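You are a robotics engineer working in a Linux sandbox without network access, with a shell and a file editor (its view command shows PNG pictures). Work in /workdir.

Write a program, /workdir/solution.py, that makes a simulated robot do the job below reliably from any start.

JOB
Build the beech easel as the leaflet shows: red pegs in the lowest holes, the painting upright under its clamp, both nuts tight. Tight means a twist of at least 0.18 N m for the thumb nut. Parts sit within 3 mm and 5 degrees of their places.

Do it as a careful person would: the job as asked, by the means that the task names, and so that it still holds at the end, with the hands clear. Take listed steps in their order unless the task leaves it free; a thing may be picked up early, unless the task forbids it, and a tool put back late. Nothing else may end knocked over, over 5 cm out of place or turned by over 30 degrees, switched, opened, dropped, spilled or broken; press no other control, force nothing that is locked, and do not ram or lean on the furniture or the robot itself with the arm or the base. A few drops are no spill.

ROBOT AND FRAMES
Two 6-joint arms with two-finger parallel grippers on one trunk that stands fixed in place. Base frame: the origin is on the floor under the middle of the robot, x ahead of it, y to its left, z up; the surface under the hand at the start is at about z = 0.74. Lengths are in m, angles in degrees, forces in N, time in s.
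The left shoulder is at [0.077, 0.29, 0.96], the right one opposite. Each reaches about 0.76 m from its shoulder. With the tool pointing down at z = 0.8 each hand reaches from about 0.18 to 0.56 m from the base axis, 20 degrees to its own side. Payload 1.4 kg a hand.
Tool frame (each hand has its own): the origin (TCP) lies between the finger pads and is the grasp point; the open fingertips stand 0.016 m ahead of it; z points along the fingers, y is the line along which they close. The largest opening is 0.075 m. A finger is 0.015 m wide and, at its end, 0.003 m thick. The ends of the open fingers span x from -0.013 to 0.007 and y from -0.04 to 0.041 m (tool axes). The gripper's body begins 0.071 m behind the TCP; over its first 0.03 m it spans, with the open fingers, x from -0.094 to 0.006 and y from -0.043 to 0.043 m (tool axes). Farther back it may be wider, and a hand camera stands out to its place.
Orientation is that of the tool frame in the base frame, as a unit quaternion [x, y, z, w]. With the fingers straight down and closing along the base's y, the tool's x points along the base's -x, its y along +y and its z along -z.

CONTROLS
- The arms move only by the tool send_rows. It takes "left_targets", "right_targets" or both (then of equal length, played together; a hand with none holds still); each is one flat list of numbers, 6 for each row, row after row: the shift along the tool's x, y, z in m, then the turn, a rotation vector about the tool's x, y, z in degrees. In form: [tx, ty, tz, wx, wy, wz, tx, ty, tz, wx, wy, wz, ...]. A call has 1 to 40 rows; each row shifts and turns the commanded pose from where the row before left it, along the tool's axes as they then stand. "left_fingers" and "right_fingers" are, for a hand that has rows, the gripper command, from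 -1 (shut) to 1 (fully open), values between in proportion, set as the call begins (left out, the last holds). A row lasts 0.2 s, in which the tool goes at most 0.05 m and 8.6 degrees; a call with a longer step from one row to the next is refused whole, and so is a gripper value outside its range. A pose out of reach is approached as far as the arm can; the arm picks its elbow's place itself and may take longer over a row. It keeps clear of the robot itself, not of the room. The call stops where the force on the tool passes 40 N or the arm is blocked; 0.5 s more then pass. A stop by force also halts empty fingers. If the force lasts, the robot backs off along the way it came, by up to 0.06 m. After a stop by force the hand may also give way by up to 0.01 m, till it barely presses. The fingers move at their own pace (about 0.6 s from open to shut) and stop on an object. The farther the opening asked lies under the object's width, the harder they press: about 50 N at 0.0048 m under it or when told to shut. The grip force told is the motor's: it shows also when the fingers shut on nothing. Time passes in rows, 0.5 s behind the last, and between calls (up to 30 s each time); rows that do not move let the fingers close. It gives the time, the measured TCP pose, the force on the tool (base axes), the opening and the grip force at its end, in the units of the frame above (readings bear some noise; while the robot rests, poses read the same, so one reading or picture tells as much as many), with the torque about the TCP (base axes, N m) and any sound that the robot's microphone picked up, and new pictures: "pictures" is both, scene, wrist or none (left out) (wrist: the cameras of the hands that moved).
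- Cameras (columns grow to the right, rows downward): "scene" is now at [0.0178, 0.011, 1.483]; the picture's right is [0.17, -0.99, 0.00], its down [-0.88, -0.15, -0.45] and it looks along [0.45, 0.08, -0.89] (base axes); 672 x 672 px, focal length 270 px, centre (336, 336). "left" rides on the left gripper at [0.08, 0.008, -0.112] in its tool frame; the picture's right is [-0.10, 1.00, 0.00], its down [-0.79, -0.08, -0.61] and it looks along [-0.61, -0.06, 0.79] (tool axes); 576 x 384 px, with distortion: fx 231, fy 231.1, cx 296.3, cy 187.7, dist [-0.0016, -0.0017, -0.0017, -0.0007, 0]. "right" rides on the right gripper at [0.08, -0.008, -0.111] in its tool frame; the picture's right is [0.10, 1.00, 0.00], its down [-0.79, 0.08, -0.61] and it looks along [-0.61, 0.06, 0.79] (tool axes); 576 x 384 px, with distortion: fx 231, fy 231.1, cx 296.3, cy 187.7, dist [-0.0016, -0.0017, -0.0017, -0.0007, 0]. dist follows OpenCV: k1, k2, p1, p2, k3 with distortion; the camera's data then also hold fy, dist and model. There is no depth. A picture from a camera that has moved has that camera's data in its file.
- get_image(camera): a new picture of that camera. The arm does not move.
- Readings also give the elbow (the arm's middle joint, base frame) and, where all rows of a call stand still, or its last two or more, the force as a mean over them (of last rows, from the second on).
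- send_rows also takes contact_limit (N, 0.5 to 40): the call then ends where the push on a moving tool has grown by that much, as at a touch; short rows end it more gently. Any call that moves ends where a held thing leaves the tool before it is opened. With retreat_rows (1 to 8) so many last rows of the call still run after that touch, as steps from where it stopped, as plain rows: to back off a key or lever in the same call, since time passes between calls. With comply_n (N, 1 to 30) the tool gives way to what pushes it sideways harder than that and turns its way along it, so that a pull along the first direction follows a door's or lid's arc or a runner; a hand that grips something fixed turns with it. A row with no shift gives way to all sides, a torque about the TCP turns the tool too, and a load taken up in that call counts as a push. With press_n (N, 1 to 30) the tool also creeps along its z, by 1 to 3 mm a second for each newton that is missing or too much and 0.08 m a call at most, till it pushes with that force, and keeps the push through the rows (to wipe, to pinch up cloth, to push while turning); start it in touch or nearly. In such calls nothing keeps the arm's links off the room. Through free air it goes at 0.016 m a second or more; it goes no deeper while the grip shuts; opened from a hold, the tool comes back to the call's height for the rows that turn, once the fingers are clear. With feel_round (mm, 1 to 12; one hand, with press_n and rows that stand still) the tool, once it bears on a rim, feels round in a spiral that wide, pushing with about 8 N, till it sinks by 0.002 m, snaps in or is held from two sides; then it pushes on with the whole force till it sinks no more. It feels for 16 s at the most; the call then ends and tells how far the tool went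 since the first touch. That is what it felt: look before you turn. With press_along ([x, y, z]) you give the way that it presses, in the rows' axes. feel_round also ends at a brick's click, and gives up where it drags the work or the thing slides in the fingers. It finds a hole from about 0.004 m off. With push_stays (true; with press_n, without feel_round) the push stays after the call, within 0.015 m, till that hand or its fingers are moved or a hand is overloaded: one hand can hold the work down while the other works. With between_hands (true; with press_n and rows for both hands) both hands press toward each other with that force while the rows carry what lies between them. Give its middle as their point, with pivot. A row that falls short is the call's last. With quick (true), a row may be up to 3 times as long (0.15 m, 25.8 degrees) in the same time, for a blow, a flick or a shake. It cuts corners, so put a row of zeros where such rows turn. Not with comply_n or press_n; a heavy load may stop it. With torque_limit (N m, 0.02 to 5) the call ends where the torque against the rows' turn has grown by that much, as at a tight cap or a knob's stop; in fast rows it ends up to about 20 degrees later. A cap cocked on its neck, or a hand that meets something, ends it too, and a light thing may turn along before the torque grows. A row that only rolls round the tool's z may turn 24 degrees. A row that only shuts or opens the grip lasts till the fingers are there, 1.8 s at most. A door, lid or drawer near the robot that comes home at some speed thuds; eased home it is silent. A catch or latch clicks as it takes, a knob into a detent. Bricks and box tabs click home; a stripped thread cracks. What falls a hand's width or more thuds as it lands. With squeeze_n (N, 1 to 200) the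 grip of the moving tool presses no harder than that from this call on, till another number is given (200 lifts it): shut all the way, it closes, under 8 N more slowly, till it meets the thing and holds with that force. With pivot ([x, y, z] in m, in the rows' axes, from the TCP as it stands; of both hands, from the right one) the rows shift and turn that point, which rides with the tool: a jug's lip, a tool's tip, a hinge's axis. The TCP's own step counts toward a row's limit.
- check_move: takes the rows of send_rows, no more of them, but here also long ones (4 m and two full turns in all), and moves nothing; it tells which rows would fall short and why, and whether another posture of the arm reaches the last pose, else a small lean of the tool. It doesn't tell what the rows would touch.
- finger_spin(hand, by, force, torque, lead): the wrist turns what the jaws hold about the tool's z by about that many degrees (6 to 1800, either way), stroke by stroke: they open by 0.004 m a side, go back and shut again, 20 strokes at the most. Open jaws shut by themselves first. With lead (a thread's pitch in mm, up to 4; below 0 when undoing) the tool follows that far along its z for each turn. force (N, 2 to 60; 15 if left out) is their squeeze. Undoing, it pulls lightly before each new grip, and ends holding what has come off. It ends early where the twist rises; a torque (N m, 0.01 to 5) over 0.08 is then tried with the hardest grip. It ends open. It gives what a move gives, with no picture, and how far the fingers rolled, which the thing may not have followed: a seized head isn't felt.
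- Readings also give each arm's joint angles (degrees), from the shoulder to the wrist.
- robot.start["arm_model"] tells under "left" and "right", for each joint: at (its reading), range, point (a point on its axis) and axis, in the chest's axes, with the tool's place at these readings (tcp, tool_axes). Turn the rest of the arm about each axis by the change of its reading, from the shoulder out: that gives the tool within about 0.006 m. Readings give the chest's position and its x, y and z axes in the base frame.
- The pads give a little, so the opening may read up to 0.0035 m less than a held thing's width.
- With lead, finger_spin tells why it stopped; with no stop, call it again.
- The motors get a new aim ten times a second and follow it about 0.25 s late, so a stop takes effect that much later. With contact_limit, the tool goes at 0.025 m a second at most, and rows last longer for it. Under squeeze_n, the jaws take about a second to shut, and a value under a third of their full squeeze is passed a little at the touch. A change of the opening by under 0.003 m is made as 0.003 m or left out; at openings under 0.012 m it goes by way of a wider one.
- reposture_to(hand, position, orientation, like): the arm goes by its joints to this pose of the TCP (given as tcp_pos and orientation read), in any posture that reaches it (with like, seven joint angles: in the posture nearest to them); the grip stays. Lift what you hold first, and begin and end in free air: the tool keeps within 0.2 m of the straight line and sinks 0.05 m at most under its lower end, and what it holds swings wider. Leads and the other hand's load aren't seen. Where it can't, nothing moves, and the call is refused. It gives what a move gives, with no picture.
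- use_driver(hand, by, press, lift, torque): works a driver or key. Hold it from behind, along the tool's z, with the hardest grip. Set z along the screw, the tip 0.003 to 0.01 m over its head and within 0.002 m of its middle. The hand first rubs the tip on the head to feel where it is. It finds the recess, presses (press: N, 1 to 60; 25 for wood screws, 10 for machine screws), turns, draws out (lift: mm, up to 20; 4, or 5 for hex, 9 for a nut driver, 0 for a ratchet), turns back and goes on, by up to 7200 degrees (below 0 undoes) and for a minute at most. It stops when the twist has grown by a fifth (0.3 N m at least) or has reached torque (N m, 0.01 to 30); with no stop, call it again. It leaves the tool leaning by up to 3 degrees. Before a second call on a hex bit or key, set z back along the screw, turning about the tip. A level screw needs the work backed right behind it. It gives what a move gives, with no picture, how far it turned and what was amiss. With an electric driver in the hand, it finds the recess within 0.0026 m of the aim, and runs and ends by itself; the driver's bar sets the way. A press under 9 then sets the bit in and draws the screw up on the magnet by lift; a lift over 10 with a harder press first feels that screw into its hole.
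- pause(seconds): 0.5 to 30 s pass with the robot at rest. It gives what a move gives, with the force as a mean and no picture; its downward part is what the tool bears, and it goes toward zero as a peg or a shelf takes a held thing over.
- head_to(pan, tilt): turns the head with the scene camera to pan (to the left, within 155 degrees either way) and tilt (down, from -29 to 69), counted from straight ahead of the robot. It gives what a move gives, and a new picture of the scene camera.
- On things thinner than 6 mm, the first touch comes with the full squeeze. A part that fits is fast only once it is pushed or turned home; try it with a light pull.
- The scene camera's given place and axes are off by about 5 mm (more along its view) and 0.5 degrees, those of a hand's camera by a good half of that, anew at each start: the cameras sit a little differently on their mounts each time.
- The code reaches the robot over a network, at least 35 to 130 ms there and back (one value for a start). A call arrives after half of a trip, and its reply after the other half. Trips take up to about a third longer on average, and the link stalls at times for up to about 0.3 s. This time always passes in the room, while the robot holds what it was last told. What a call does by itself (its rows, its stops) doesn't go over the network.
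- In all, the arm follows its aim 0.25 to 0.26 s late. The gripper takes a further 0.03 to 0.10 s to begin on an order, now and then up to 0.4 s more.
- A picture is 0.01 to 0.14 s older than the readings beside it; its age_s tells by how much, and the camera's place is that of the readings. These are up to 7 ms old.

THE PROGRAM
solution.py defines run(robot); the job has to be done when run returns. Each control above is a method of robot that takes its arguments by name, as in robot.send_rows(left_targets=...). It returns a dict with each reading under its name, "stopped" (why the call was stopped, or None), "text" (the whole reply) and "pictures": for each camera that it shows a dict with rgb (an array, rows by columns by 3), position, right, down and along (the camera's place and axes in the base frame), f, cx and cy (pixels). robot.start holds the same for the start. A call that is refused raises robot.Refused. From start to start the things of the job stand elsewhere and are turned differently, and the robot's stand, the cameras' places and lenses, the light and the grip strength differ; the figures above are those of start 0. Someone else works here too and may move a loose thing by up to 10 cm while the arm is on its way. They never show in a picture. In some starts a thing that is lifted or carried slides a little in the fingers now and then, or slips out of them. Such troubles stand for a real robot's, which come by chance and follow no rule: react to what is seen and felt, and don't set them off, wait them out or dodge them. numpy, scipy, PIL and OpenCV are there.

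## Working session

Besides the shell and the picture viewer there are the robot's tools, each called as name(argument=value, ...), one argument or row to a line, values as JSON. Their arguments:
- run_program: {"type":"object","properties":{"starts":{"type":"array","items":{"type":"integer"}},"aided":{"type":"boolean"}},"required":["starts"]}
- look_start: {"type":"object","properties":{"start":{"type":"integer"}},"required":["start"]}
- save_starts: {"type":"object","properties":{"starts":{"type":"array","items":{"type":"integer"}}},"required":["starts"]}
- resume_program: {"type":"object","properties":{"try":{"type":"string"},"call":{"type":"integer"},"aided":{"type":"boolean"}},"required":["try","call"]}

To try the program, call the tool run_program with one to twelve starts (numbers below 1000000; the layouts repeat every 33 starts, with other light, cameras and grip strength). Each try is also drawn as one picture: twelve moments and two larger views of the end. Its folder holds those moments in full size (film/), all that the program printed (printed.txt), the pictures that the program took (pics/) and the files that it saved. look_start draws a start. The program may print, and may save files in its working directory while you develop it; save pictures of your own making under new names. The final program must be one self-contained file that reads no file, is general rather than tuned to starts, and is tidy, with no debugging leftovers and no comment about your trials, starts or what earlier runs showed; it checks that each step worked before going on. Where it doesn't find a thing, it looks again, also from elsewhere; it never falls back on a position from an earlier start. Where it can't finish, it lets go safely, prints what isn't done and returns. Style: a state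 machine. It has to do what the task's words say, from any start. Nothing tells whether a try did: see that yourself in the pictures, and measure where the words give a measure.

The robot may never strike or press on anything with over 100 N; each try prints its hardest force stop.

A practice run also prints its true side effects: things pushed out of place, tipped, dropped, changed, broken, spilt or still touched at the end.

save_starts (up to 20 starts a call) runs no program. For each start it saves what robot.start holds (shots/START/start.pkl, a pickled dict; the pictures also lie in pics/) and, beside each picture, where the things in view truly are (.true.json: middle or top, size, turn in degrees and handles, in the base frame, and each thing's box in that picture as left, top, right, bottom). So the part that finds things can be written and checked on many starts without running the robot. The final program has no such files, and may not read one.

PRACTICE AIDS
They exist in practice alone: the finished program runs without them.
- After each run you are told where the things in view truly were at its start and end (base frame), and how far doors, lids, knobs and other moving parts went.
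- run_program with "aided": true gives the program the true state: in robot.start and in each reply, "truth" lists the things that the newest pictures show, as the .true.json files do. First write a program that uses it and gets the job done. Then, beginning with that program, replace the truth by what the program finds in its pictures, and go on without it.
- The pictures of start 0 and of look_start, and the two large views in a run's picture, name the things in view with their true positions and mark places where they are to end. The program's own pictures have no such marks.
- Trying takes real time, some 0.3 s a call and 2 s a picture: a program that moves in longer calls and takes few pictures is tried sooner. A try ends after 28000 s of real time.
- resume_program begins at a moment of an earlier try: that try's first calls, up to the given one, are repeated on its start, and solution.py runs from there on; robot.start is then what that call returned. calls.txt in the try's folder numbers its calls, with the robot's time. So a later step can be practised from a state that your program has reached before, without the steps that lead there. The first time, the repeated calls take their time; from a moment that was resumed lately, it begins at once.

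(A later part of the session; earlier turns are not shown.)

```bash
cd /workdir/dev; cat parts.py world.py
```

```text
# ---------------------------------------------------------------- the easel's parts (mm)
# The easel's frame is its sill's: x to the right, y to the back, z up from the table.

SPAN = 56.0
POSTS_Y = -36.3
PITCH, THREAD = 1.0, 5.6
TIGHT = 0.32
HOVER = 0.007


def pair(half_x, *rest):
    """A box at each of the easel's two sides."""
    return [(x - half_x, x + half_x, *rest) for x in (-SPAN, SPAN)]


def place(x, y, z):
    return shift(x * MM, y * MM, z * MM)


@dataclass(eq=False)
class Kind:
    """A kind of part: its looks, its bulk, where it may be gripped, and where it belongs."""
    name: str
    shape: Shape
    bulk: list
    grips: list
    seats: list
    entry: float
    spins: np.ndarray = None
    rest: np.ndarray = None
    way_in: tuple = (0, 0, -1)
    squeeze: float = 60.0
    give: float = 0.3
    round: bool = False
    spot: tuple = (0, 0, 0)
    view: tuple = (0, 0, 0)
    mouths: tuple = ((0, 0, 0),)
    taker: str = None
    play: tuple = (0.4, 0.4, 0.5, 0.5, 0.5)

    def __post_init__(self):
        self.shape.done()
        self.bulk = np.array(self.bulk, float).reshape(-1, 3, 2) * MM
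        self.spins = SAME[None] if self.spins is None else self.spins
        self.rest = SAME if self.rest is None else self.rest
        self.entry *= MM
        self.way_in, self.view = np.array(self.way_in, float), np.array(self.view)
        self.play = np.r_[np.array([*self.play[:2], 0.15]) * MM, np.radians(self.play[2:])]
        self.spot, self.mouths = np.array(self.spot) * MM, np.array(self.mouths) * MM
        self.mouth = self.mouths.mean(0)


def make_kinds():
    half_turn, any_turn = rz(np.array([0, 180])), rz(np.arange(0, 360, 15))
    sill = Shape('beech').block([(-100, 100, -14, 14, 0, 28)], pair(12.6, -14, 14, 13.9, 28))
    foot = Shape('beech').block([(-12, 12, -83, 83, 0, 28)], [
        (-12, 12, -69.85, -52.65, 15.8, 28), (-12, 12, 38.7, 67.9, 0, 14.3), (-6.3, 6.3, 7.55, 26.45, 5, 28)])
    rail = Shape('beech').block([(-85, 85, -8, 8, 0, 28), (-26, 26, -54, -8, 0, 11.8)], pair(12.6, -8, 8, 0, 12.3))
    rail.rod((0, -31, 11.8), (0, -31, 20), 20, 'brass').disc((0, -31, 20), UP, 17.7, 'unknown')
    upright = Shape('beech').block([(-6, 6, -9, 9, -21, 0)])
    upright.hull(rectangle(9, 12, 0) + rectangle(9, 12, 196.2) + rectangle(5, 7.7, 200.3))
    upright.rod((0, 0, 200), (0, 0, 222), 2.8, 'steel', rims=(1,))
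    for z, s in itertools.product((22, 44, 66), (-1, 1)):
        upright.disc((0, 12 * s, z), (0, s, 0), 4.1)
    peg = Shape('red').hull([(8.66 * math.cos(t), y, 8.66 * math.sin(t))
                             for t in (np.arange(8) + 0.5) * math.pi / 4 for y in (-16, 0)])
    peg.rod((0, 0, 0), (0, 22, 0), 3.7, rims=(1,))
    ledge_bulk = [(-90, 90, -38, 18, 0, 16), (-90, 90, -38, -32.3, 16, 23)]
    ledge = Shape('beech').block(ledge_bulk, pair(9.8, -12.6, 12.6, 0, 16))
    painting = Shape('canvas').block([(-70, 70, -8, 8, 0, 100)])
    for band, low, high in (('meadow', 0.2, 26), ('trees', 26, 68), ('sky', 68, 99.8)):
        painting.solid(corners((-69.8, 69.8, -8.05, -7.9, low, high)), band)
    clamp = Shape('walnut').block([(-74, 74, -38, 18, 6.3, 22), (-74, 74, -38, -32.5, 0, 6.3),
                                   (-30, 30, 0, 18, 0, 6.3)], pair(9.8, -12.6, 12.6, 6.3, 22))
    head = Shape('beech').block([(-80, 80, -12, 12, 0, 12)])
    for x in (-SPAN, SPAN):
        head.disc((x, 0, 12), UP, 3.55).disc((x, 0, 0), -UP, 3.55)
    nut = Shape('black').rod((0, 0, 6.4), (0, 0, 19), 13.7).rod((0, 0, 0), (0, 0, 6.4), 7.1, rims=(0,))
    cup = Shape('steel').rod((0, 0, 0), (0, 0, 33.9), 16, 'mirror', rims=()).disc((0, 0, 33.9), UP, 15.6, 'steel')

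    posts = [(-SPAN, 0, 0), (SPAN, 0, 0)]

    def both(y, z):
        return [place(x, y, z) for x in (-SPAN, SPAN)]

    return [
        Kind('sill', sill, [(-100, 100, -14, 14, 0, 28)],
             [(-43, 43, -14, 14, 0, 28), (69, 100, -14, 14, 0, 28), (-100, -69, -14, 14, 0, 28)], [SAME], 0, half_turn),
        Kind('foot', foot, [(-12, 12, -83, 83, 0, 28)],
             [(-12, 12, -83, 38, 0, 28), (-12, 12, 68, 83, 0, 28)], both(-53.3, 0), 28, spot=(0, 18, 0), view=(0, 1, 0),
             mouths=[(0, 53.3, 0)], play=(0.3, 0.3, 0.1, 0.2, 1.3)),
        Kind('dipper rail', rail, [(-85, 85, -8, 8, 0, 28), (-26, 26, -54, -8, 0, 12), (-11, 11, -51, -11, 12, 20),
                                   (-19, 19, -44, -18, 12, 20)],
             [(x - 8, x + 8, -8, 8, 12, 28) for x in (-30, -25, 25, 30)] + [(x - 8, x + 8, -8, 8, 0, 28) for x in (-79, 79)],
             [place(0, -114.55, 3.5)], 24.5, mouths=posts, taker='foot', play=(1.5, 0.5, 1.0, 0.1, 0.4)),
        Kind('upright', upright, [(-6, 6, -9, 9, -21, 0), (-9, 9, -12, 12, 0, 200), (-3, 3, -3, 3, 200, 222)],
             [(-9, 9, -12, 12, 4, 196)], both(POSTS_Y, 28), 21, half_turn, rx(-90),
             spot=(0, 0, 55), view=(0, 0, -1), mouths=[(0, 0, -21)], taker='foot', play=(0.6, 0.5, 0.3, 0.3, 1.2)),
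        Kind('peg', peg, [(-8, 8, -16, 0, -8, 8), (-4, 4, 0, 22, -4, 4)],
             [(-8, 8, -16, -4, -8, 8), (-8, 8, -19, -7, -8, 8)],
             both(POSTS_Y - 12, 50), 22, ry(np.arange(0, 360, 45)), way_in=(0, 1, 0), spot=(0, -8, 0),
             view=(0, 1, 0), mouths=[(0, 22, 0)], taker='upright', play=(0.6, 0.8, 1.5, 3, 1.5)),
        Kind('ledge', ledge, ledge_bulk, [(-90, 90, -38, 18, 0, 16)], [place(0, POSTS_Y, 57.8)], 192.2, mouths=posts, taker='upright', play=(0.7, 0.5, 1.5, 0.3, 0.4)),
        Kind('painting', painting, [(-70, 70, -8, 8, 0, 100)], [(-70, 70, -8, 8, 83, 100)],
             [place(0, POSTS_Y - 21.8, 73.8)], 7, squeeze=20, give=1.2, mouths=posts, taker='ledge', play=(1.5, 1.2, 1.0, 0.3, 0.8)),
        Kind('clamp', clamp, [(-74, 74, -38, 18, 0, 22)], [(-74, 74, -38, 18, 4, 22)],
             [place(0, POSTS_Y, 167.5)], 76.2, mouths=posts, taker='upright', play=(0.8, 0.8, 1.5, 0.5, 0.4)),
        Kind('head rail', head, [(-80, 80, -12, 12, 0, 12)], [(-80, 80, -12, 12, 0, 12)],
             [place(0, POSTS_Y, 228.2)], 21.8, half_turn, mouths=posts, taker='upright', play=(1.0, 1.0, 0.3, 0.2, 0.7)),
        Kind('nut', nut, [(-14, 14, -14, 14, 0, 19)], [(-14, 14, -7, 7, 3, 19)], both(POSTS_Y, 240.2), 9.8, any_turn,
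             round=True, taker='upright', play=(0.8, 0.8, 0.5, 0.5, 0)),
        Kind('cup', cup, [(-16, 16, -16, 16, 0, 34)], [(-16, 16, -7, 7, 12, 34)], [place(0, -145.55, 15.3)], 8.2,
             any_turn, squeeze=12, round=True, taker='dipper rail', play=(1.5, 1.2, 0.5, 0.5, 0))]


ORDER = make_kinds()
KINDS = {kind.name: kind for kind in ORDER}


def resting(kind, up):
    """The pose of a part that lies on the table with its middle over the origin and the given direction up."""
    up = unit(np.array(up, float))
    x = np.eye(3)[np.abs(up).argmin()]
    T = at(np.zeros(3), np.array([x, np.cross(up, x), up]))
    return shift(*-apply(T, kind.shape.middle)[:2], TABLE_Z - apply(T, np.vstack(kind.shape.corners))[:, 2].min()) @ T


def upward_axis(T):
    k = int(np.abs(T[2, :3]).argmax())
    return tuple(np.eye(3)[k] * np.sign(T[2, k]) + 0.0)


# ---------------------------------------------------------------- the gripper (mm, in the tool's frame)

FINGER_Z = np.array([16, 8, 0, -10, -20, -38, -52, -66.0])
FINGER_BACK = np.array([-5, -11, -18, -28, -38, -60, -90, -92.0])
FINGER_OUTSIDE = np.array([2.2, 3.2, 4.5, 7.0, 10.2, 17.2, 21.5, 25.0])
FINGER_FRONT = 7.0
FULL_OPENING = 0.075


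def finger_shape():
    """The finger on the side of +y, from its pad."""
    shape = Shape('black')
    rings = [[(x, y, z) for x in (FINGER_FRONT, back) for y in (0, outside)]
             for z, back, outside in zip(FINGER_Z, FINGER_BACK, FINGER_OUTSIDE)]
    for a, b in zip(rings, rings[1:]):
        shape.solid(a + b)
    return shape.edge([ring[1] for ring in rings[-2::-1]] + [ring[0] for ring in rings[:3]]).done()


def palm_shape():
    shape = Shape('black')
    shape.solid(corners((-94, 7, -45, 45, -84, -61)))
    shape.solid(corners((-73, -15, -29, 29, -190, -84)))
    return shape.done()


FINGER, PALM = finger_shape(), palm_shape()
MIRROR = np.diag([1.0, -1.0, 1.0, 1.0])
TABLE = Shape('table').block([(100, 1100, -700, 700, -30, -0.1)]).done()

PLATE = Shape('black').block([(-80, 165, -410, 410, 820, 890)]).done()

# ---------------------------------------------------------------- the world as believed

CELL = 0.0025
MAP = np.stack(np.broadcast_arrays(np.arange(0.1, 1.0, CELL)[:, None], np.arange(-0.8, 0.8, CELL), TABLE_Z), -1)


def read_pose(reply, hand):
    return at(reply[hand + '_tcp_pos'], Rotation.from_quat(reply[hand + '_orientation']).as_matrix())


def read_angles(reply, hand):
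    """The six joint readings, with their rounding evened out by the read pose."""
    q = np.array(reply[hand + '_joint angles'])[[0, 1, 3, 4, 5, 6]]
    T, J = fk(hand, q), joint_twists(hand, q)
    J = np.vstack([T[:3, :3].T @ (J[:3] + np.cross(J[3:].T, T[:3, 3]).T), T[:3, :3].T @ J[3:]])
    weight = np.repeat([3.5, 0.9], 3)
    wanted = np.r_[twist(T, read_pose(reply, hand)) * weight, np.zeros(6)]
    return q + np.degrees(np.linalg.lstsq(np.vstack([J * weight[:, None], np.eye(6)]), wanted, rcond=None)[0])


class Part(Frame):
    """One part: loose on the table, in a hand or built in, once it has been found."""

    def __init__(self, belief, kind):
        super().__init__(belief)
        self.kind, self.found, self.seat, self.moves, self.upset = kind, False, None, 0, False

    def lay(self, T, doubt):
        self.found, self.seat = True, None
        self.fix(None, T, doubt, apply(T, self.kind.shape.middle))

    def middle(self):
        return apply(self.pose(), self.kind.shape.middle)

    def play(self):
        """How far the part may be shifted unnoticed: in the fingers, on the table or in its seat."""
        if isinstance(self.parent, Tool):
            return spread((3, self.kind.give, 3), (self.kind.give, 5, self.kind.give))
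        return spread(1.5, 2) if self.parent else on_table(5, 0 if self.kind.round else 3)

    def loose(self):
        return self.found and self.seat is None and self.parent is None

    def overturned(self):
        return (self.kind.spins[:, :3, :3] @ upward_axis(self.pose()) @ upward_axis(self.kind.rest)).max() < 0.9

    def lose(self):
        """Notes that the part has got away, and may have tumbled."""
        self.lay(self.pose(), on_table(20, 20))
        self.found, self.upset = False, True


class World:
    def __init__(self, start):
        self.belief = Belief()
        self.tools = {hand: Tool(self.belief, hand, read_angles(start, hand)) for hand in HANDS}
        self.opening = {hand: start[hand + '_opening'] for hand in HANDS}
        self.cameras = {'scene': Frame(self.belief)}
        for hand in HANDS:
            mount = inv(read_pose(start, hand)) @ Picture(start['pictures'][hand]).read_pose
            self.cameras[hand] = Frame(self.belief).fix(self.tools[hand], mount, spread(2.2, 0.3))
        self.parts = [Part(self.belief, kind) for kind in KINDS.values() for _ in kind.seats]
        self.sill = self.parts[0]
        self.furniture, self.support = Obstacles(), {}
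        self.table = np.minimum(0.15 - np.abs(MAP[..., 0] - 0.48), 0.45 - np.abs(MAP[..., 1]))

    def table_room(self, points):
        """How far points lie within the edges of the table's free top."""
        cells = np.clip(np.rint((points - MAP[0, 0])[..., :2] / CELL), 0, np.subtract(self.table.shape, 1)).astype(int)
        return self.table[cells[..., 0], cells[..., 1]]

    def read(self, reply):
        for hand in HANDS:
            self.tools[hand].moved(read_angles(reply, hand))
            self.opening[hand] = reply[hand + '_opening']

    def aim_head(self, picture):
        self.cameras['scene'].fix(None, picture.read_pose, spread(5, 0.5))

    def jolt(self, drift):
        """Notes that the easel has been dragged by about so much, and that its joints may have given."""
        drift = drift * [1, 1, 0]
        self.sill.nominal, self.sill.pivot = at(drift) @ self.sill.nominal, self.sill.pivot + drift
        self.sill.stir(on_table(2, 1.2))
        for part in self.parts[1:]:
            if part.seat is not None:
                self.belief.fade(part.slots, 0.7, 0.7 * part.kind.play)

    def swivel(self, point, degrees):
        """Notes that the easel may have turned by about so much round an upright axis through a point."""
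        turn = np.zeros(len(self.belief.mean))
        turn[self.sill.slots] = np.r_[np.cross(UP, self.sill.pose()[:3, 3] - point), UP] * math.radians(degrees)
        self.belief.covariance = self.belief.covariance + np.outer(turn, turn)
        self.jolt(np.zeros(3))

    def free(self, part):
        """Whether a part lies by itself, so that someone may have moved it."""
        return part.loose() or part is self.sill and part.parent is None and all(p.seat is None for p in self.parts[1:])

    def held(self, hand):
        return next((part for part in self.parts if part.found and part.parent is self.tools[hand]), None)

    def scenery(self):
        things = [(TABLE, shift(z=TABLE_Z), None)]
        things += [(part.kind.shape, part.pose(), part) for part in self.parts if part.found]
        for hand, tool in self.tools.items():
            T, pad = tool.pose(), shift(y=self.opening[hand] / 2)
            things += [(FINGER, T @ pad, tool), (FINGER, T @ MIRROR @ pad, tool), (PALM, T, None)]
        return things

    def fit(self, picture, camera, chosen, loosened=()):
        """Fits the chosen frames, allowing that some (frame, times its play) have been shifted."""
        covariance = self.belief.covariance
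        for frame, scale in loosened:
            frame.stir(scale * frame.play())
        fit = Fit(picture, self.cameras[camera], self.scenery, chosen)
        self.belief.covariance = covariance
        return fit

    def look(self, picture, camera):
        """Learns from a picture; gives, for each part in view, the share of its edges that were found."""
        chosen = [part for part in self.parts if part.found]
        fit, loosened = self.fit(picture, camera, chosen), []
        if camera in HANDS and fit.total() < 0.65 * sum(fit.seen.values()):
            other = self.fit(picture, camera, chosen, [(self.tools[camera], 1)])
            if other.total() > 1.2 * fit.total() + 3:
                fit, loosened = other, [(self.tools[camera], 1)]
        edge_on = [part for part in chosen if part.kind.name == 'painting' and part.parent is self.cameras[camera].parent is not None]
        for part, scale in itertools.product([part for part in chosen if part not in edge_on], (1, 3.5)):
            watched = scale == 1 and (part.parent and part.seat is None or part is self.sill)
            if fit.seen[part] > 8 and fit.support[part] < (0.93 if watched else 0.5 if scale == 1 or not part.loose() else 0):
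                other = self.fit(picture, camera, chosen, loosened + [(part, scale)])
                gain = other.total() - fit.total() - 0.5 * max(other.surprise() - fit.surprise(), 0)
                if gain > 2 + 0.04 * scale * fit.seen[part] and other.support[part] > 0.4:
                    fit, loosened = other, loosened + [(part, scale)]
        support = {part: fit.support[part] for part in chosen if fit.seen[part] > 8}
        if min(support.values(), default=1) < 0.25:
            fit = self.fit(picture, camera, [part for part in chosen if support.get(part, 1) >= 0.25], loosened)
        fit.accept()
        self.support = support
        return support
```

```bash
cd /workdir/dev; cat finder.py routes.py; sed -n 290,300p builder.py
```

```text
# ---------------------------------------------------------------- finding things on the table
# A surface's looks are its red, green and blue as shares of the table's, on top faces and on sides.

LOOKS_OF = {'table': [(1, 1, 1), (1, 1, 1)], 'unknown': [(1.5, 0.9, 0.65), (1.5, 1.1, 1.0)],
            'beech': [(2.05, 1.05, 0.63), (1.1, 0.58, 0.35)], 'walnut': [(1.3, 0.62, 0.47), (0.6, 0.31, 0.25)],
            'red': [(1.7, 0.52, 0.42), (1.3, 0.42, 0.34)], 'black': [(0.58, 0.42, 0.41), (0.3, 0.26, 0.26)],
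            'hole': [(0.6, 0.3, 0.15), (0.6, 0.3, 0.15)], 'brass': [(1.4, 0.7, 0.28), (1.2, 0.6, 0.25)],
            'steel': [(1.15, 0.89, 0.88), (0.68, 0.68, 0.68)], 'mirror': [(1.15, 0.89, 0.88), (0.68, 0.68, 0.68)],
            'canvas': [(2.3, 1.66, 1.52), (1.65, 1.24, 1.12)],
            'meadow': [(0.9, 0.8, 0.45), (0.7, 0.62, 0.36)], 'trees': [(1.8, 1.45, 1.35), (1.4, 1.13, 1.05)],
            'sky': [(2.3, 1.75, 1.7), (1.8, 1.38, 1.33)]}
MARGIN = 14
TO_TINT = np.float32([[0.25, 0.5, 0.25], [1.0, 0, -1.0], [1.2, -2.4, 1.2]]).T
TINTS = (np.float32([LOOKS_OF[name] for name in SURFACES]) - 1) @ TO_TINT


def ways_up(kind):
    """The directions that may point up when a part lies on the table, the usual one first."""
    if kind.round:
        return [(0, 0, 1), (0, 1, 0), (0, 0, -1), (0, 0.69, 0.72)][:4 if kind.name == 'nut' else 2]
    size = kind.shape.hi - kind.shape.lo
    axes = [tuple(np.eye(3)[k] * s + 0.0) for k in (2, 0, 1) for s in (1, -1) if size[k] < 0.105]
    kept = [upward_axis(kind.rest)]
    for up in axes:
        if (np.abs(kind.spins[:, :3, :3] @ up - np.array(kept)[:, None]).max(-1) > 0.01).all():
            kept.append(up)
    return kept


@functools.cache
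def probes_of(name, up):
    """Points on the top faces of a lying part, their surfaces, and points on the table around it."""
    kind, T = KINDS[name], resting(KINDS[name], up)
    line = np.arange(-kind.shape.radius - 0.008, kind.shape.radius + 0.008, MM)
    floor = np.stack(np.broadcast_arrays(line[:, None], line, TABLE_Z), -1)
    eye = np.array([0, 0, 20.0])
    distance, _, surface, owner = cast([(kind.shape, T)], eye, unit(floor.reshape(-1, 3) - eye))
    inside = (owner == 0).reshape(floor.shape[:2]).astype(np.uint8)
    within, beyond = [cv2.distanceTransform(mask, cv2.DIST_L2, 5).ravel() for mask in (inside, 1 - inside)]
    random = np.random.default_rng(0)
    top, around = [random.permutation(np.nonzero(mask)[0])[:count]
                   for mask, count in ((within > 2, 64), (np.abs(beyond - 5) < 1, 40))]
    points = floor.reshape(-1, 3).copy()
    points[top, 2] = eye[2] - distance[top]
    return points[top], surface[top], points[around]


def distance_to(mask):
    return cv2.distanceTransform(np.uint8(mask == 0), cv2.DIST_L2, 5) * CELL


def hull_of(mask):
    filled = np.zeros(mask.shape, np.uint8)
    return (cv2.fillConvexPoly(filled, cv2.convexHull(cv2.findNonZero(np.uint8(mask))), 1) if mask.any() else filled) > 0


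class TopView:
    """A picture laid flat on the table's plane; what known things hide is left out."""

    def __init__(self, picture, camera, things, balls, table):
        self.eye = eye = camera[:3, 3]
        self.rays = unit(MAP - eye)
        seen = apply(inv(camera), MAP)
        pixels = picture.project(seen)
        self.in_view = picture.inside(pixels) & (seen[..., 2] > 0.3 * norm(seen))
        hidden = np.zeros(MAP.shape[:2], np.uint8)
        for shape, T in things:
            window, _, _, covered = self.render(shape, T)
            hidden[window] |= covered
        for ball in balls[balls[:, 2] < eye[2] - 0.1]:
            radius = (ball[3] + 0.02) * (eye[2] - TABLE_Z) / (eye[2] - ball[2]) / CELL
            cv2.circle(hidden, tuple(int(v) for v in self.cells(ball[:3])[::-1]), int(radius), 1, -1)
        self.visible = self.in_view & (cv2.dilate(hidden, np.ones((3, 3))) == 0)
        rgb = picture.sample(pixels) + picture.dark
        hue = np.log(rgb[..., :1] / rgb[..., 1:]).sum(-1)
        known = self.visible & (table > 0.01)
        usual = np.percentile(hue[known], 35) if known.any() else 0.0
        self.bare = self.visible & (np.abs(hue - usual) < 0.25)
        weighted = cv2.resize(np.dstack([rgb, np.ones_like(hue)]) * self.bare[..., None], None, None, 0.125, 0.125, cv2.INTER_AREA)
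        weighted = cv2.resize(cv2.GaussianBlur(weighted, (0, 0), 3) + 0.01 * weighted.mean((0, 1)) + 1e-9, hue.shape[::-1])
        self.tint = cv2.GaussianBlur((rgb * weighted[..., 3:] / weighted[..., :3] - 1) @ TO_TINT, (0, 0), 0.8)
        self.visible &= (distance_to(hull_of(distance_to(~self.bare) > 0.015)) < 0.015) | (table > 0.01)
        self.padded = np.pad(np.dstack([self.tint, np.ones_like(hue)]) * self.visible[..., None], [(MARGIN, MARGIN)] * 2 + [(0, 0)])
        self.focal, self.likeness = picture.f[0], {}
        self.near_table = self.visible & (distance_to(distance_to(self.bare) > 0.1) > 0.1)

    def cells(self, points):
        """Where points appear on the map."""
        scale = (self.eye[2] - TABLE_Z) / np.maximum(self.eye[2] - points[..., 2:], 0.01)
        return (self.eye[:2] + (points[..., :2] - self.eye[:2]) * scale - MAP[0, 0, :2]) / CELL

    def render(self, shape, T):
        """The window of the map around a thing, and in it: its surfaces, its sides, and its outline filled."""
        cells = self.cells(apply(T, corners(np.c_[shape.lo, shape.hi].ravel())))
        low, high = [np.clip(v, 0, MAP.shape[:2]).astype(int) for v in (cells.min(0) - 4, cells.max(0) + 5)]
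        window = slice(low[0], high[0]), slice(low[1], high[1])
        rays = self.rays[window]
        _, normal, surface, owner = cast([(shape, T)], self.eye, rays.reshape(-1, 3))
        return window, *[a.reshape(rays.shape[:2]) for a in (surface, normal[:, 2] < 0.7, owner == 0)]

    def like(self, surface):
        """How much each cell looks like the top of a surface; where it is hidden, nothing speaks for or against."""
        if surface not in self.likeness:
            least = [0.3, 0.1, 0.1] if TINTS[surface, 0].any() else [0.5, 0.25, 0.25]
            width = np.maximum(0.4 * norm(TINTS[surface, 0]), np.float32(least))
            like = np.exp(-0.5 * np.square((self.tint - TINTS[surface, 0]) / width).sum(-1))
            self.likeness[surface] = np.where(self.visible, like, np.float32(0.35))
        return self.likeness[surface]

    def score(self, probes, places, count=None):
        """A quick rating of places (x, y, turn in rad) by the first so many probes."""
        def lookup(surface, points):
            cos, sin = np.cos(places[:, 2:]), np.sin(places[:, 2:])
            x, y, z = np.float32(points.T)
            scale = np.float32((self.eye[2] - TABLE_Z) / (self.eye[2] - z) / CELL)
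            eye, origin = np.float32(self.eye), np.float32((self.eye - MAP[0, 0]) / CELL)
            return cv2.remap(self.like(surface), (places[:, 1:2] - eye[1] + sin * x + cos * y) * scale + origin[1],
                             (places[:, :1] - eye[0] + cos * x - sin * y) * scale + origin[0], cv2.INTER_LINEAR)

        top, surfaces, around = [p[:count] for p in probes]
        raised = around + UP * (probes[0][:, 2].max() - TABLE_Z)
        inside = sum(lookup(s, top[surfaces == s]).sum(1) for s in np.unique(surfaces)) / len(top)
        return inside * (0.4 + 0.6 * np.maximum(*[lookup(SURFACE_ID['table'], p) for p in (around, raised)]).mean(1))

    def proposals(self, kind, up):
        """The likeliest poses of a part that lies with some axis up."""
        probes = top, surfaces, _ = probes_of(kind.name, up)
        surface, size = np.bincount(surfaces).argmax(), norm(top[:, :2]).max()
        turns = np.zeros(1) if kind.round and abs(up[2]) == 1 else steps(0, 2 * math.pi, 0.005 / size)[1:]
        cells = MAP[::2, ::2][((self.like(surface) > 0.3) & self.near_table)[::2, ::2]]
        random = np.random.default_rng(0)
        cells, places = random.permutation(cells)[:4000], []
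        for anchor in top[surfaces == surface][:2]:
            spot = self.eye + (cells - self.eye) * (self.eye[2] - anchor[2]) / (self.eye[2] - TABLE_Z)
            middle = spot[:, None, :2] - apply(rz(np.degrees(turns)), anchor)[:, :2]
            places.append(np.dstack([middle, np.broadcast_to(turns, middle.shape[:2])]).reshape(-1, 3))
        places = np.float32(np.vstack(places))
        for count, kept in ((6, 20000), (None, 3000)) if len(places) else ():
            scores = np.concatenate([self.score(probes, some, count) for some in np.array_split(places, len(places) // 20000 + 1)])
            places = places[np.argsort(-scores)[:kept]]
        poses = []
        while len(places) and len(poses) < 20:
            best = places[0]
            places = places[(norm(places[:, :2] - best[:2]) > max(0.6 * size, 0.02)) | (np.abs(np.cos(places[:, 2] - best[2])) < 0.8)]
            for width in (0.003, 0.0015, 0.0007):
                tried = np.float32(np.vstack([best, best + random.normal(0, width, (80, 3)) * [1, 1, (len(turns) > 1) / size]]))
                best = tried[self.score(probes, tried).argmax()]
            for turn in (0, 180)[:len(turns)]:
                poses.append(self.centred(kind, shift(*best[:2]) @ rz(math.degrees(best[2]) + turn) @ resting(kind, up)))
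        return poses

    def paint(self, kind, T):
        """The window around a part, its outline filled, and the tints that it should give there."""
        window, surface, side, covered = self.render(kind.shape, T)
        tints = TINTS[surface, side.astype(int)] * covered[..., None]
        blur = math.hypot(0.8, 0.5 * norm(T[:3, 3] - self.eye) / self.focal / CELL)
        return window, covered, cv2.GaussianBlur(tints, (0, 0), blur) if covered.any() else tints

    def centred(self, kind, T):
        """The pose shifted on the table to where the part explains most."""
        window, covered, wanted = self.paint(kind, T)
        if not covered.any():
            return T
        wide = tuple(slice(w.start, w.stop + 2 * MARGIN) for w in window)
        gain = cv2.matchTemplate(self.padded[wide], np.dstack([2 * wanted, -0.7 * np.square(wanted).sum(-1)]), cv2.TM_CCORR)
        gain = cv2.resize(gain, None, None, 5, 5, cv2.INTER_CUBIC)
        move = ((np.array(np.unravel_index(gain.argmax(), gain.shape)) - 2) / 5 - MARGIN) * CELL
        return shift(*move * (self.eye[2] - T[2, 3] - 0.01) / (self.eye[2] - TABLE_Z)) @ T

    def rate(self, kind, T):
        """How much of the picture a part at a pose explains, that as a share of its due, and its share in sight."""
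        window, covered, wanted = self.paint(kind, T)
        visible = self.visible[window]
        if (covered & visible).sum() < 10:
            return 0.0, 0.0, 0.0
        near = visible & (cv2.dilate(np.uint8(covered), np.ones((3, 3))) > 0)
        weight = [0.35 if kind.shape.surface == 'steel' else 1, 1, 1]
        tint, wanted = self.tint[window][near] * weight, wanted[near] * weight
        rest = np.square(tint - wanted).sum()
        return np.square(tint).sum() - rest, 1 - rest / np.square(wanted).sum(), visible[covered].mean()

    def turned_round(self, kind, T):
        """Whether a part explains the picture better when it lies in the same place the other way round."""
        turned = about(apply(T, kind.shape.middle), rz(180)) @ T
        if gap(turned, T @ kind.spins)[1].min() < 10:
            return False
        turned = self.centred(kind, turned)
        return self.cover(kind, turned)[self.cover(kind, T)].mean() > 0.6 and self.rate(kind, turned)[0] > 1.02 * self.rate(kind, T)[0]

    def cover(self, kind, T):
        window, _, _, covered = self.render(kind.shape, T)
        mask = np.zeros(MAP.shape[:2], bool)
        mask[window] = covered
        return mask


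class Finder:
    """Finds the parts, the table's free top and the other things on it."""
    LIKELY = {'beech': 0.84, 'walnut': 0.8, 'red': 0.7, 'black': 0.86, 'canvas': 0.7, 'steel': 0.5}

    def __init__(self, world):
        self.world = world

    def view(self, picture, camera, without=()):
        world = self.world
        things = [(shape, T) for shape, T, frame in world.scenery()[1:] if frame not in without] + [(PLATE, SAME)]
        balls = [whole_arm(hand, world.tools[hand].angles()) for hand in HANDS if hand != camera]
        return TopView(picture, world.cameras[camera].pose(), things, np.vstack(balls), world.table)

    def check(self, picture, camera, parts, strict=False):
        """Counts as lost those of some loose parts whose places are in sight and do not show them."""
        view = self.view(picture, camera, parts)
        for part in parts:
            gain, quality, in_sight = view.rate(part.kind, part.pose())
            if in_sight > 0.5 and unit(view.eye - part.middle())[2] > 0.55:
                least = self.LIKELY[part.kind.shape.surface] - (0.05 if strict else 0.35)
                part.found = gain > 0 and quality > least or self.world.support.get(part, 0) > 0.65
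                part.found &= not (strict and view.turned_round(part.kind, part.pose()))

    def review(self, picture, camera, part):
        """Decides from close by which way up a round part has come to lie."""
        world, kind, middle, options = self.world, part.kind, part.middle(), []
        eye = world.cameras[camera].pose()[:3, 3]
        for up in ways_up(kind):
            for turn in np.arange(0, 360, 360 if abs(up[2]) == 1 else 30):
                T = rz(turn) @ resting(kind, up)
                spot = eye + (middle - eye) * (eye[2] - apply(T, kind.shape.middle)[2]) / (eye[2] - middle[2])
                part.lay(shift(*spot[:2]) @ T, on_table(3, 10 * (abs(up[2]) < 1)))
                fit = world.fit(picture, camera, [part])
                options.append((fit.support[part] + 0.05 * (up[2] == 1), part.nominal, part.spread, fit))
        rating, T, doubt, fit = max(options, key=lambda option: option[0])
        part.lay(T, doubt)
        fit.accept()
        part.found, part.upset = rating > 0.3, rating < 0.3

    def lost(self):
        return [part for part in self.world.parts if not part.found]

    def find(self, picture, camera):
        """Gives the lost parts the places that explain the picture best; tells whether any was found."""
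        lost, view, options = self.lost(), self.view(picture, camera), []
        for kind in dict.fromkeys(part.kind for part in lost):
            upset = any(part.upset for part in lost if part.kind is kind)
            for k, up in enumerate(ways_up(kind)[:None if upset else 1]):
                for T in view.proposals(kind, up):
                    gain, quality, in_sight = view.rate(kind, T)
                    if quality > self.LIKELY[kind.shape.surface] and in_sight > 0.55 and self.possible(kind, T):
                        options.append((gain * quality ** 4 * (1 - 0.05 * (k > 0)), quality, kind, T))
        taken = np.zeros(MAP.shape[:2], bool)
        for _, quality, kind, T in sorted(options, key=lambda option: -option[0]):
            part, cover = next(part for part in lost if part.kind is kind), view.cover(kind, T)
            if taken[cover].mean() < 0.3 and not part.found:
                taken |= cover
                part.lay(T, on_table(2.5, 0 if kind.round and abs(T[2, 2]) > 0.9 else 0.15 / kind.shape.radius))
                part.quality = quality
        return taken.any()

    def possible(self, kind, T):
        """Whether a part can lie at a pose: not far off, and not within the other things on the table."""
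        middle = apply(T, kind.shape.middle)
        return middle[0] < 0.78 and self.world.furniture.clearance(np.r_[middle, 0][None, None])[0] > 0

    def map_table(self, picture):
        """Takes the table's bare top as free room, and what else stands on it as obstacles."""
        world = self.world
        view = self.view(picture, 'scene', world.parts)
        free = view.bare.copy()
        for part in world.parts:
            if part.found:
                free |= cv2.dilate(view.cover(part.kind, part.pose()).astype(np.uint8), np.ones((5, 5))) > 0
        free = cv2.morphologyEx(free.astype(np.uint8), cv2.MORPH_OPEN, np.ones((3, 3)))
        labels = cv2.connectedComponents(free)[1]
        free = (labels == np.bincount(labels[world.table > 0], minlength=2)[1:].argmax() + 1).astype(np.uint8)
        free = cv2.morphologyEx(free, cv2.MORPH_CLOSE, np.ones((7, 7)))
        world.table = distance_to(free == 0) - distance_to(free)
        others = cv2.morphologyEx(((free == 0) & hull_of(free) & view.visible).astype(np.uint8), cv2.MORPH_OPEN, np.ones((9, 9)))
        if self.lost():
            _, labels, sizes, _ = cv2.connectedComponentsWithStats(others)
            others &= sizes[labels, cv2.CC_STAT_AREA] > 0.02 / CELL ** 2
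        world.furniture = Obstacles()
        for column in range(0, MAP.shape[1], 20):
            rows = np.nonzero(others[:, column:column + 20].any(1))[0]
            if len(rows):
                self.add_obstacle(view, free[:, column:column + 20].all(1), rows[0], column)

    def add_obstacle(self, view, free, row, column):
        """A stepped block from where a thing stands, as high as the strip of the table that it hides allows."""
        (near, right, _), behind = MAP[row, column], np.nonzero(free[row:])[0]
        depth = behind[0] * CELL if len(behind) else 0.4
        height = min((view.eye[2] - TABLE_Z) * depth / (near + depth - view.eye[0]), 0.28)
        boxes = [[(near + k * 0.035, near + min(depth, 0.25)), (right, right + 20 * CELL), (0, min(0.095 * (k + 1), height))]
                 for k in range(math.ceil(height / 0.095))]
        self.world.furniture.add(shift(z=TABLE_Z), np.array(boxes))


# ---------------------------------------------------------------- ways into the seats
# A tight joint is entered tilted: one corner is dipped in beside its place, slid to the wall, sunk and righted.
# Offsets from the seat are in mm and tilts are rotation vectors, both in the easel's axes.

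X, Y, NIL = np.array([1.0, 0, 0]), np.array([0, 1.0, 0]), np.zeros(3)


@dataclass
class Step:
    """Where a corner is to go. Along `wall` it meets a wall on the way, which may yield with the whole easel.

    A fine step is checked by a look and set again; a dip is made by the shoulder alone, so that it stays in line.
    With `press` (N) the part bears on a rim and is wiped along it to the wall.
    """
    offset: np.ndarray
    tilt: np.ndarray = (0, 0, 0)
    wall: np.ndarray = (0, 0, 0)
    tries: int = 2
    press: float = 0.0
    fine: bool = False
    dip: bool = False


@dataclass
class Stage:
    """Steps of a corner, the first touching nothing, that are to take the part's mouths, or it alone, below a height."""
    corner: np.ndarray
    steps: list
    below: float
    alone: bool = False


def hook(rim, width, toward, tilt, offset=NIL, lean=NIL, press=2.5, pull=2.5):
    """The steps that set the high edge of a tilted joint on the rim and wipe it on till it drops in at the wall."""
    dip, roll = width * abs(math.sin(math.radians(tilt))), np.cross(UP, toward * tilt)
    return [Step(offset - 4.5 * toward + UP * (rim + dip + 2), lean + roll),
            Step(offset + pull * toward + UP * (rim - 0.5), lean + roll, toward, press=press),
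            Step(offset + toward + UP * (rim - 6), lean + 0.5 * roll, toward, tries=1)]


def foot_route(side):
    across = hook(28, 24, side * X, 8, 6 * Y, -9 * X) + [Step((0, 5.5, 20), -8 * X, tries=1)]
    along = hook(13.9, 29, -Y, -8)
    return [Stage(np.array([-12 * side, 38.7, 0]), across, 23.5), Stage(np.array([0, 38.7, 0]), along, 10.5)]


def rail_route(side):
    near = hook(24.5, 25, side * X, -7, -10 * Y)[:2] + [Step((side, -10, 19), -6.5 * side * Y, side * X, tries=1)]
    far = [Step((-4.5 * side, -9, 30.5), -6 * side * Y), Step((-4.5 * side, -9, 26), -5 * side * Y, tries=1),
           Step((3 * side, -9, 24), -5 * side * Y, side * X, press=1.5),
           Step((side, -9, 18), -side * Y, side * X, tries=1), Step((0, -8, 13), 1.5 * side * Y, tries=1)]
    back = hook(12.2, 16, Y, 10, pull=4) + [Step((0, 0.5, 3), tries=1)]
    return [Stage(np.array([-43.4 * side, 0, 0]), near, 22.5, alone=True),
            Stage(np.array([68.6 * side, 0, 0]), far, 21.5, alone=True), Stage(np.array([0, -8, 12.3]), back, 8)]


def upright_route(x, y):
    tilt = np.cross(12 * x * X + 9 * y * Y, -UP)
    steps = [Step((-2.7 * x, -3 * y, 24), tilt), Step((-2.7 * x, -3 * y, 19.7), tilt, tries=3),
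             Step((3 * x, -1.5 * y, 19.7), tilt, x * X), Step((1.2 * x, 4.5 * y, 19.5), tilt, y * Y),
             Step((3 * x, 2.5 * y, 16), 0.6 * tilt, x * X + y * Y), Step((1.5 * x, 1.5 * y, 11), 0.15 * tilt, tries=1)]
    return [Stage(np.array([6 * x, 9 * y, -21]), steps, 16.5)]


def peg_route(toward, aside=NIL):
    """The peg keeps advancing, so that it stays in touch while the easel gives way and centres itself on it."""
    tilt = np.cross(24 * toward, Y)
    steps = [Step(aside - 3.3 * toward - 24 * Y, tilt, tries=4, fine=True), Step(aside - 3.3 * toward - 19 * Y, tilt),
             Step(aside - toward - 17.3 * Y, tilt, tries=1), Step(aside + 1.2 * toward - 16.3 * Y, tilt, tries=1),
             Step(1.2 * toward - 14.5 * Y, 0.55 * tilt, tries=1), Step(0.5 * toward - 11.5 * Y, 0.1 * tilt, tries=1)]
    return [Stage(22 * Y + 3.7 * toward, steps, 17)]


def nut_route(aside):
    return [Stage(NIL, [Step(aside + 12.2 * UP, tries=4, fine=True), Step(aside + 4 * UP, dip=True)], 7.6)]


def straight_route(kind):
    way, rim = kind.way_in, kind.entry / MM
    ledges = [(rim, 14), (rim - 21.8, 9)] if kind.name in ('ledge', 'clamp') else [(rim, min(rim, 8))]
    return [Stage(kind.mouth / MM, [Step(-way * (top + 2.5), tries=4, fine=kind.name == 'painting'),
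                                    Step(-way * (top - depth), tries=1)], top - 0.55 * depth) for top, depth in ledges]


HOME = {'painting': Step((0, 3.8, 0), 2 * X), 'clamp': Step((0, -1.5, 0))}


@functools.cache
def routes_of(name, seat):
    """The routes into a seat, each a list of stages."""
    signs = list(itertools.product((1, -1), repeat=2))
    if name == 'foot':
        return [foot_route(side) for side in (1, -1)]
    if name == 'dipper rail':
        return [rail_route(side) for side in (1, -1)]
    if name == 'upright':
        return [upright_route(*sign) for sign in signs]
    if name == 'peg':
        return [peg_route(UP, aside * X) for aside in (0, 1, -1)] + [peg_route(X), peg_route(-X)]
    if name == 'nut':
        return [nut_route(aside) for aside in (NIL, NIL, *apply(rz(np.array([0, 120, 240, 60, 180, 300])), 1.2 * X))]
    return [straight_route(KINDS[name])]


def displacement(seat, corner, step):
    """The motion, in the easel's frame, from a seat to a step of a route."""
    tilt = about(apply(seat, corner * MM), twisted(np.r_[NIL, np.radians(step.tilt)]))
    return at(np.array(step.offset) * MM) @ tilt


@functools.cache
def tilts_of(name, seat):
    """For each route into a seat, the motions to those of its steps that differ in tilt; for a nut, a long stroke."""
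    T = KINDS[name].seats[seat]
    if name == 'nut':
        return [about(T[:3, 3], rz(np.arange(-90, -161, -35)))]
    return [np.array(list({tuple(np.round(np.divide(step.tilt, 8))): displacement(T, stage.corner, step)
                           for stage in route[::-1] for step in stage.steps[::-1]}.values())[::-1])
            for route in routes_of(name, seat)]
        tool, easel, routes, costs = self.world.tools[hand], self.planner.easel(), routes_of(kind.name, move.seat), []
        space = Space(hand, self.world.opening[hand], self.planner.obstacles())
        for k, route in enumerate(routes):
            poses = np.array([self.stance(easel, stage.corner, step) for stage in route for step in stage.steps])
            cost = reach_cost(hand, poses, tool.offset())
            if np.isfinite(cost):
                cost += room_cost(space.clearance(ik(hand, poses)).min() + 0.003)
            lever = norm(self.point(route[0].corner) - tool.pose()[:3, 3])
            costs.append(min(cost, 50) + 3 * move.tried.count(k) + lever / 0.004 + 0.1 * k)
        move.tried.append(int(np.argmin(costs)))
        self.route, self.engaged, self.repeats = list(routes[move.tried[-1]]), False, 0
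```

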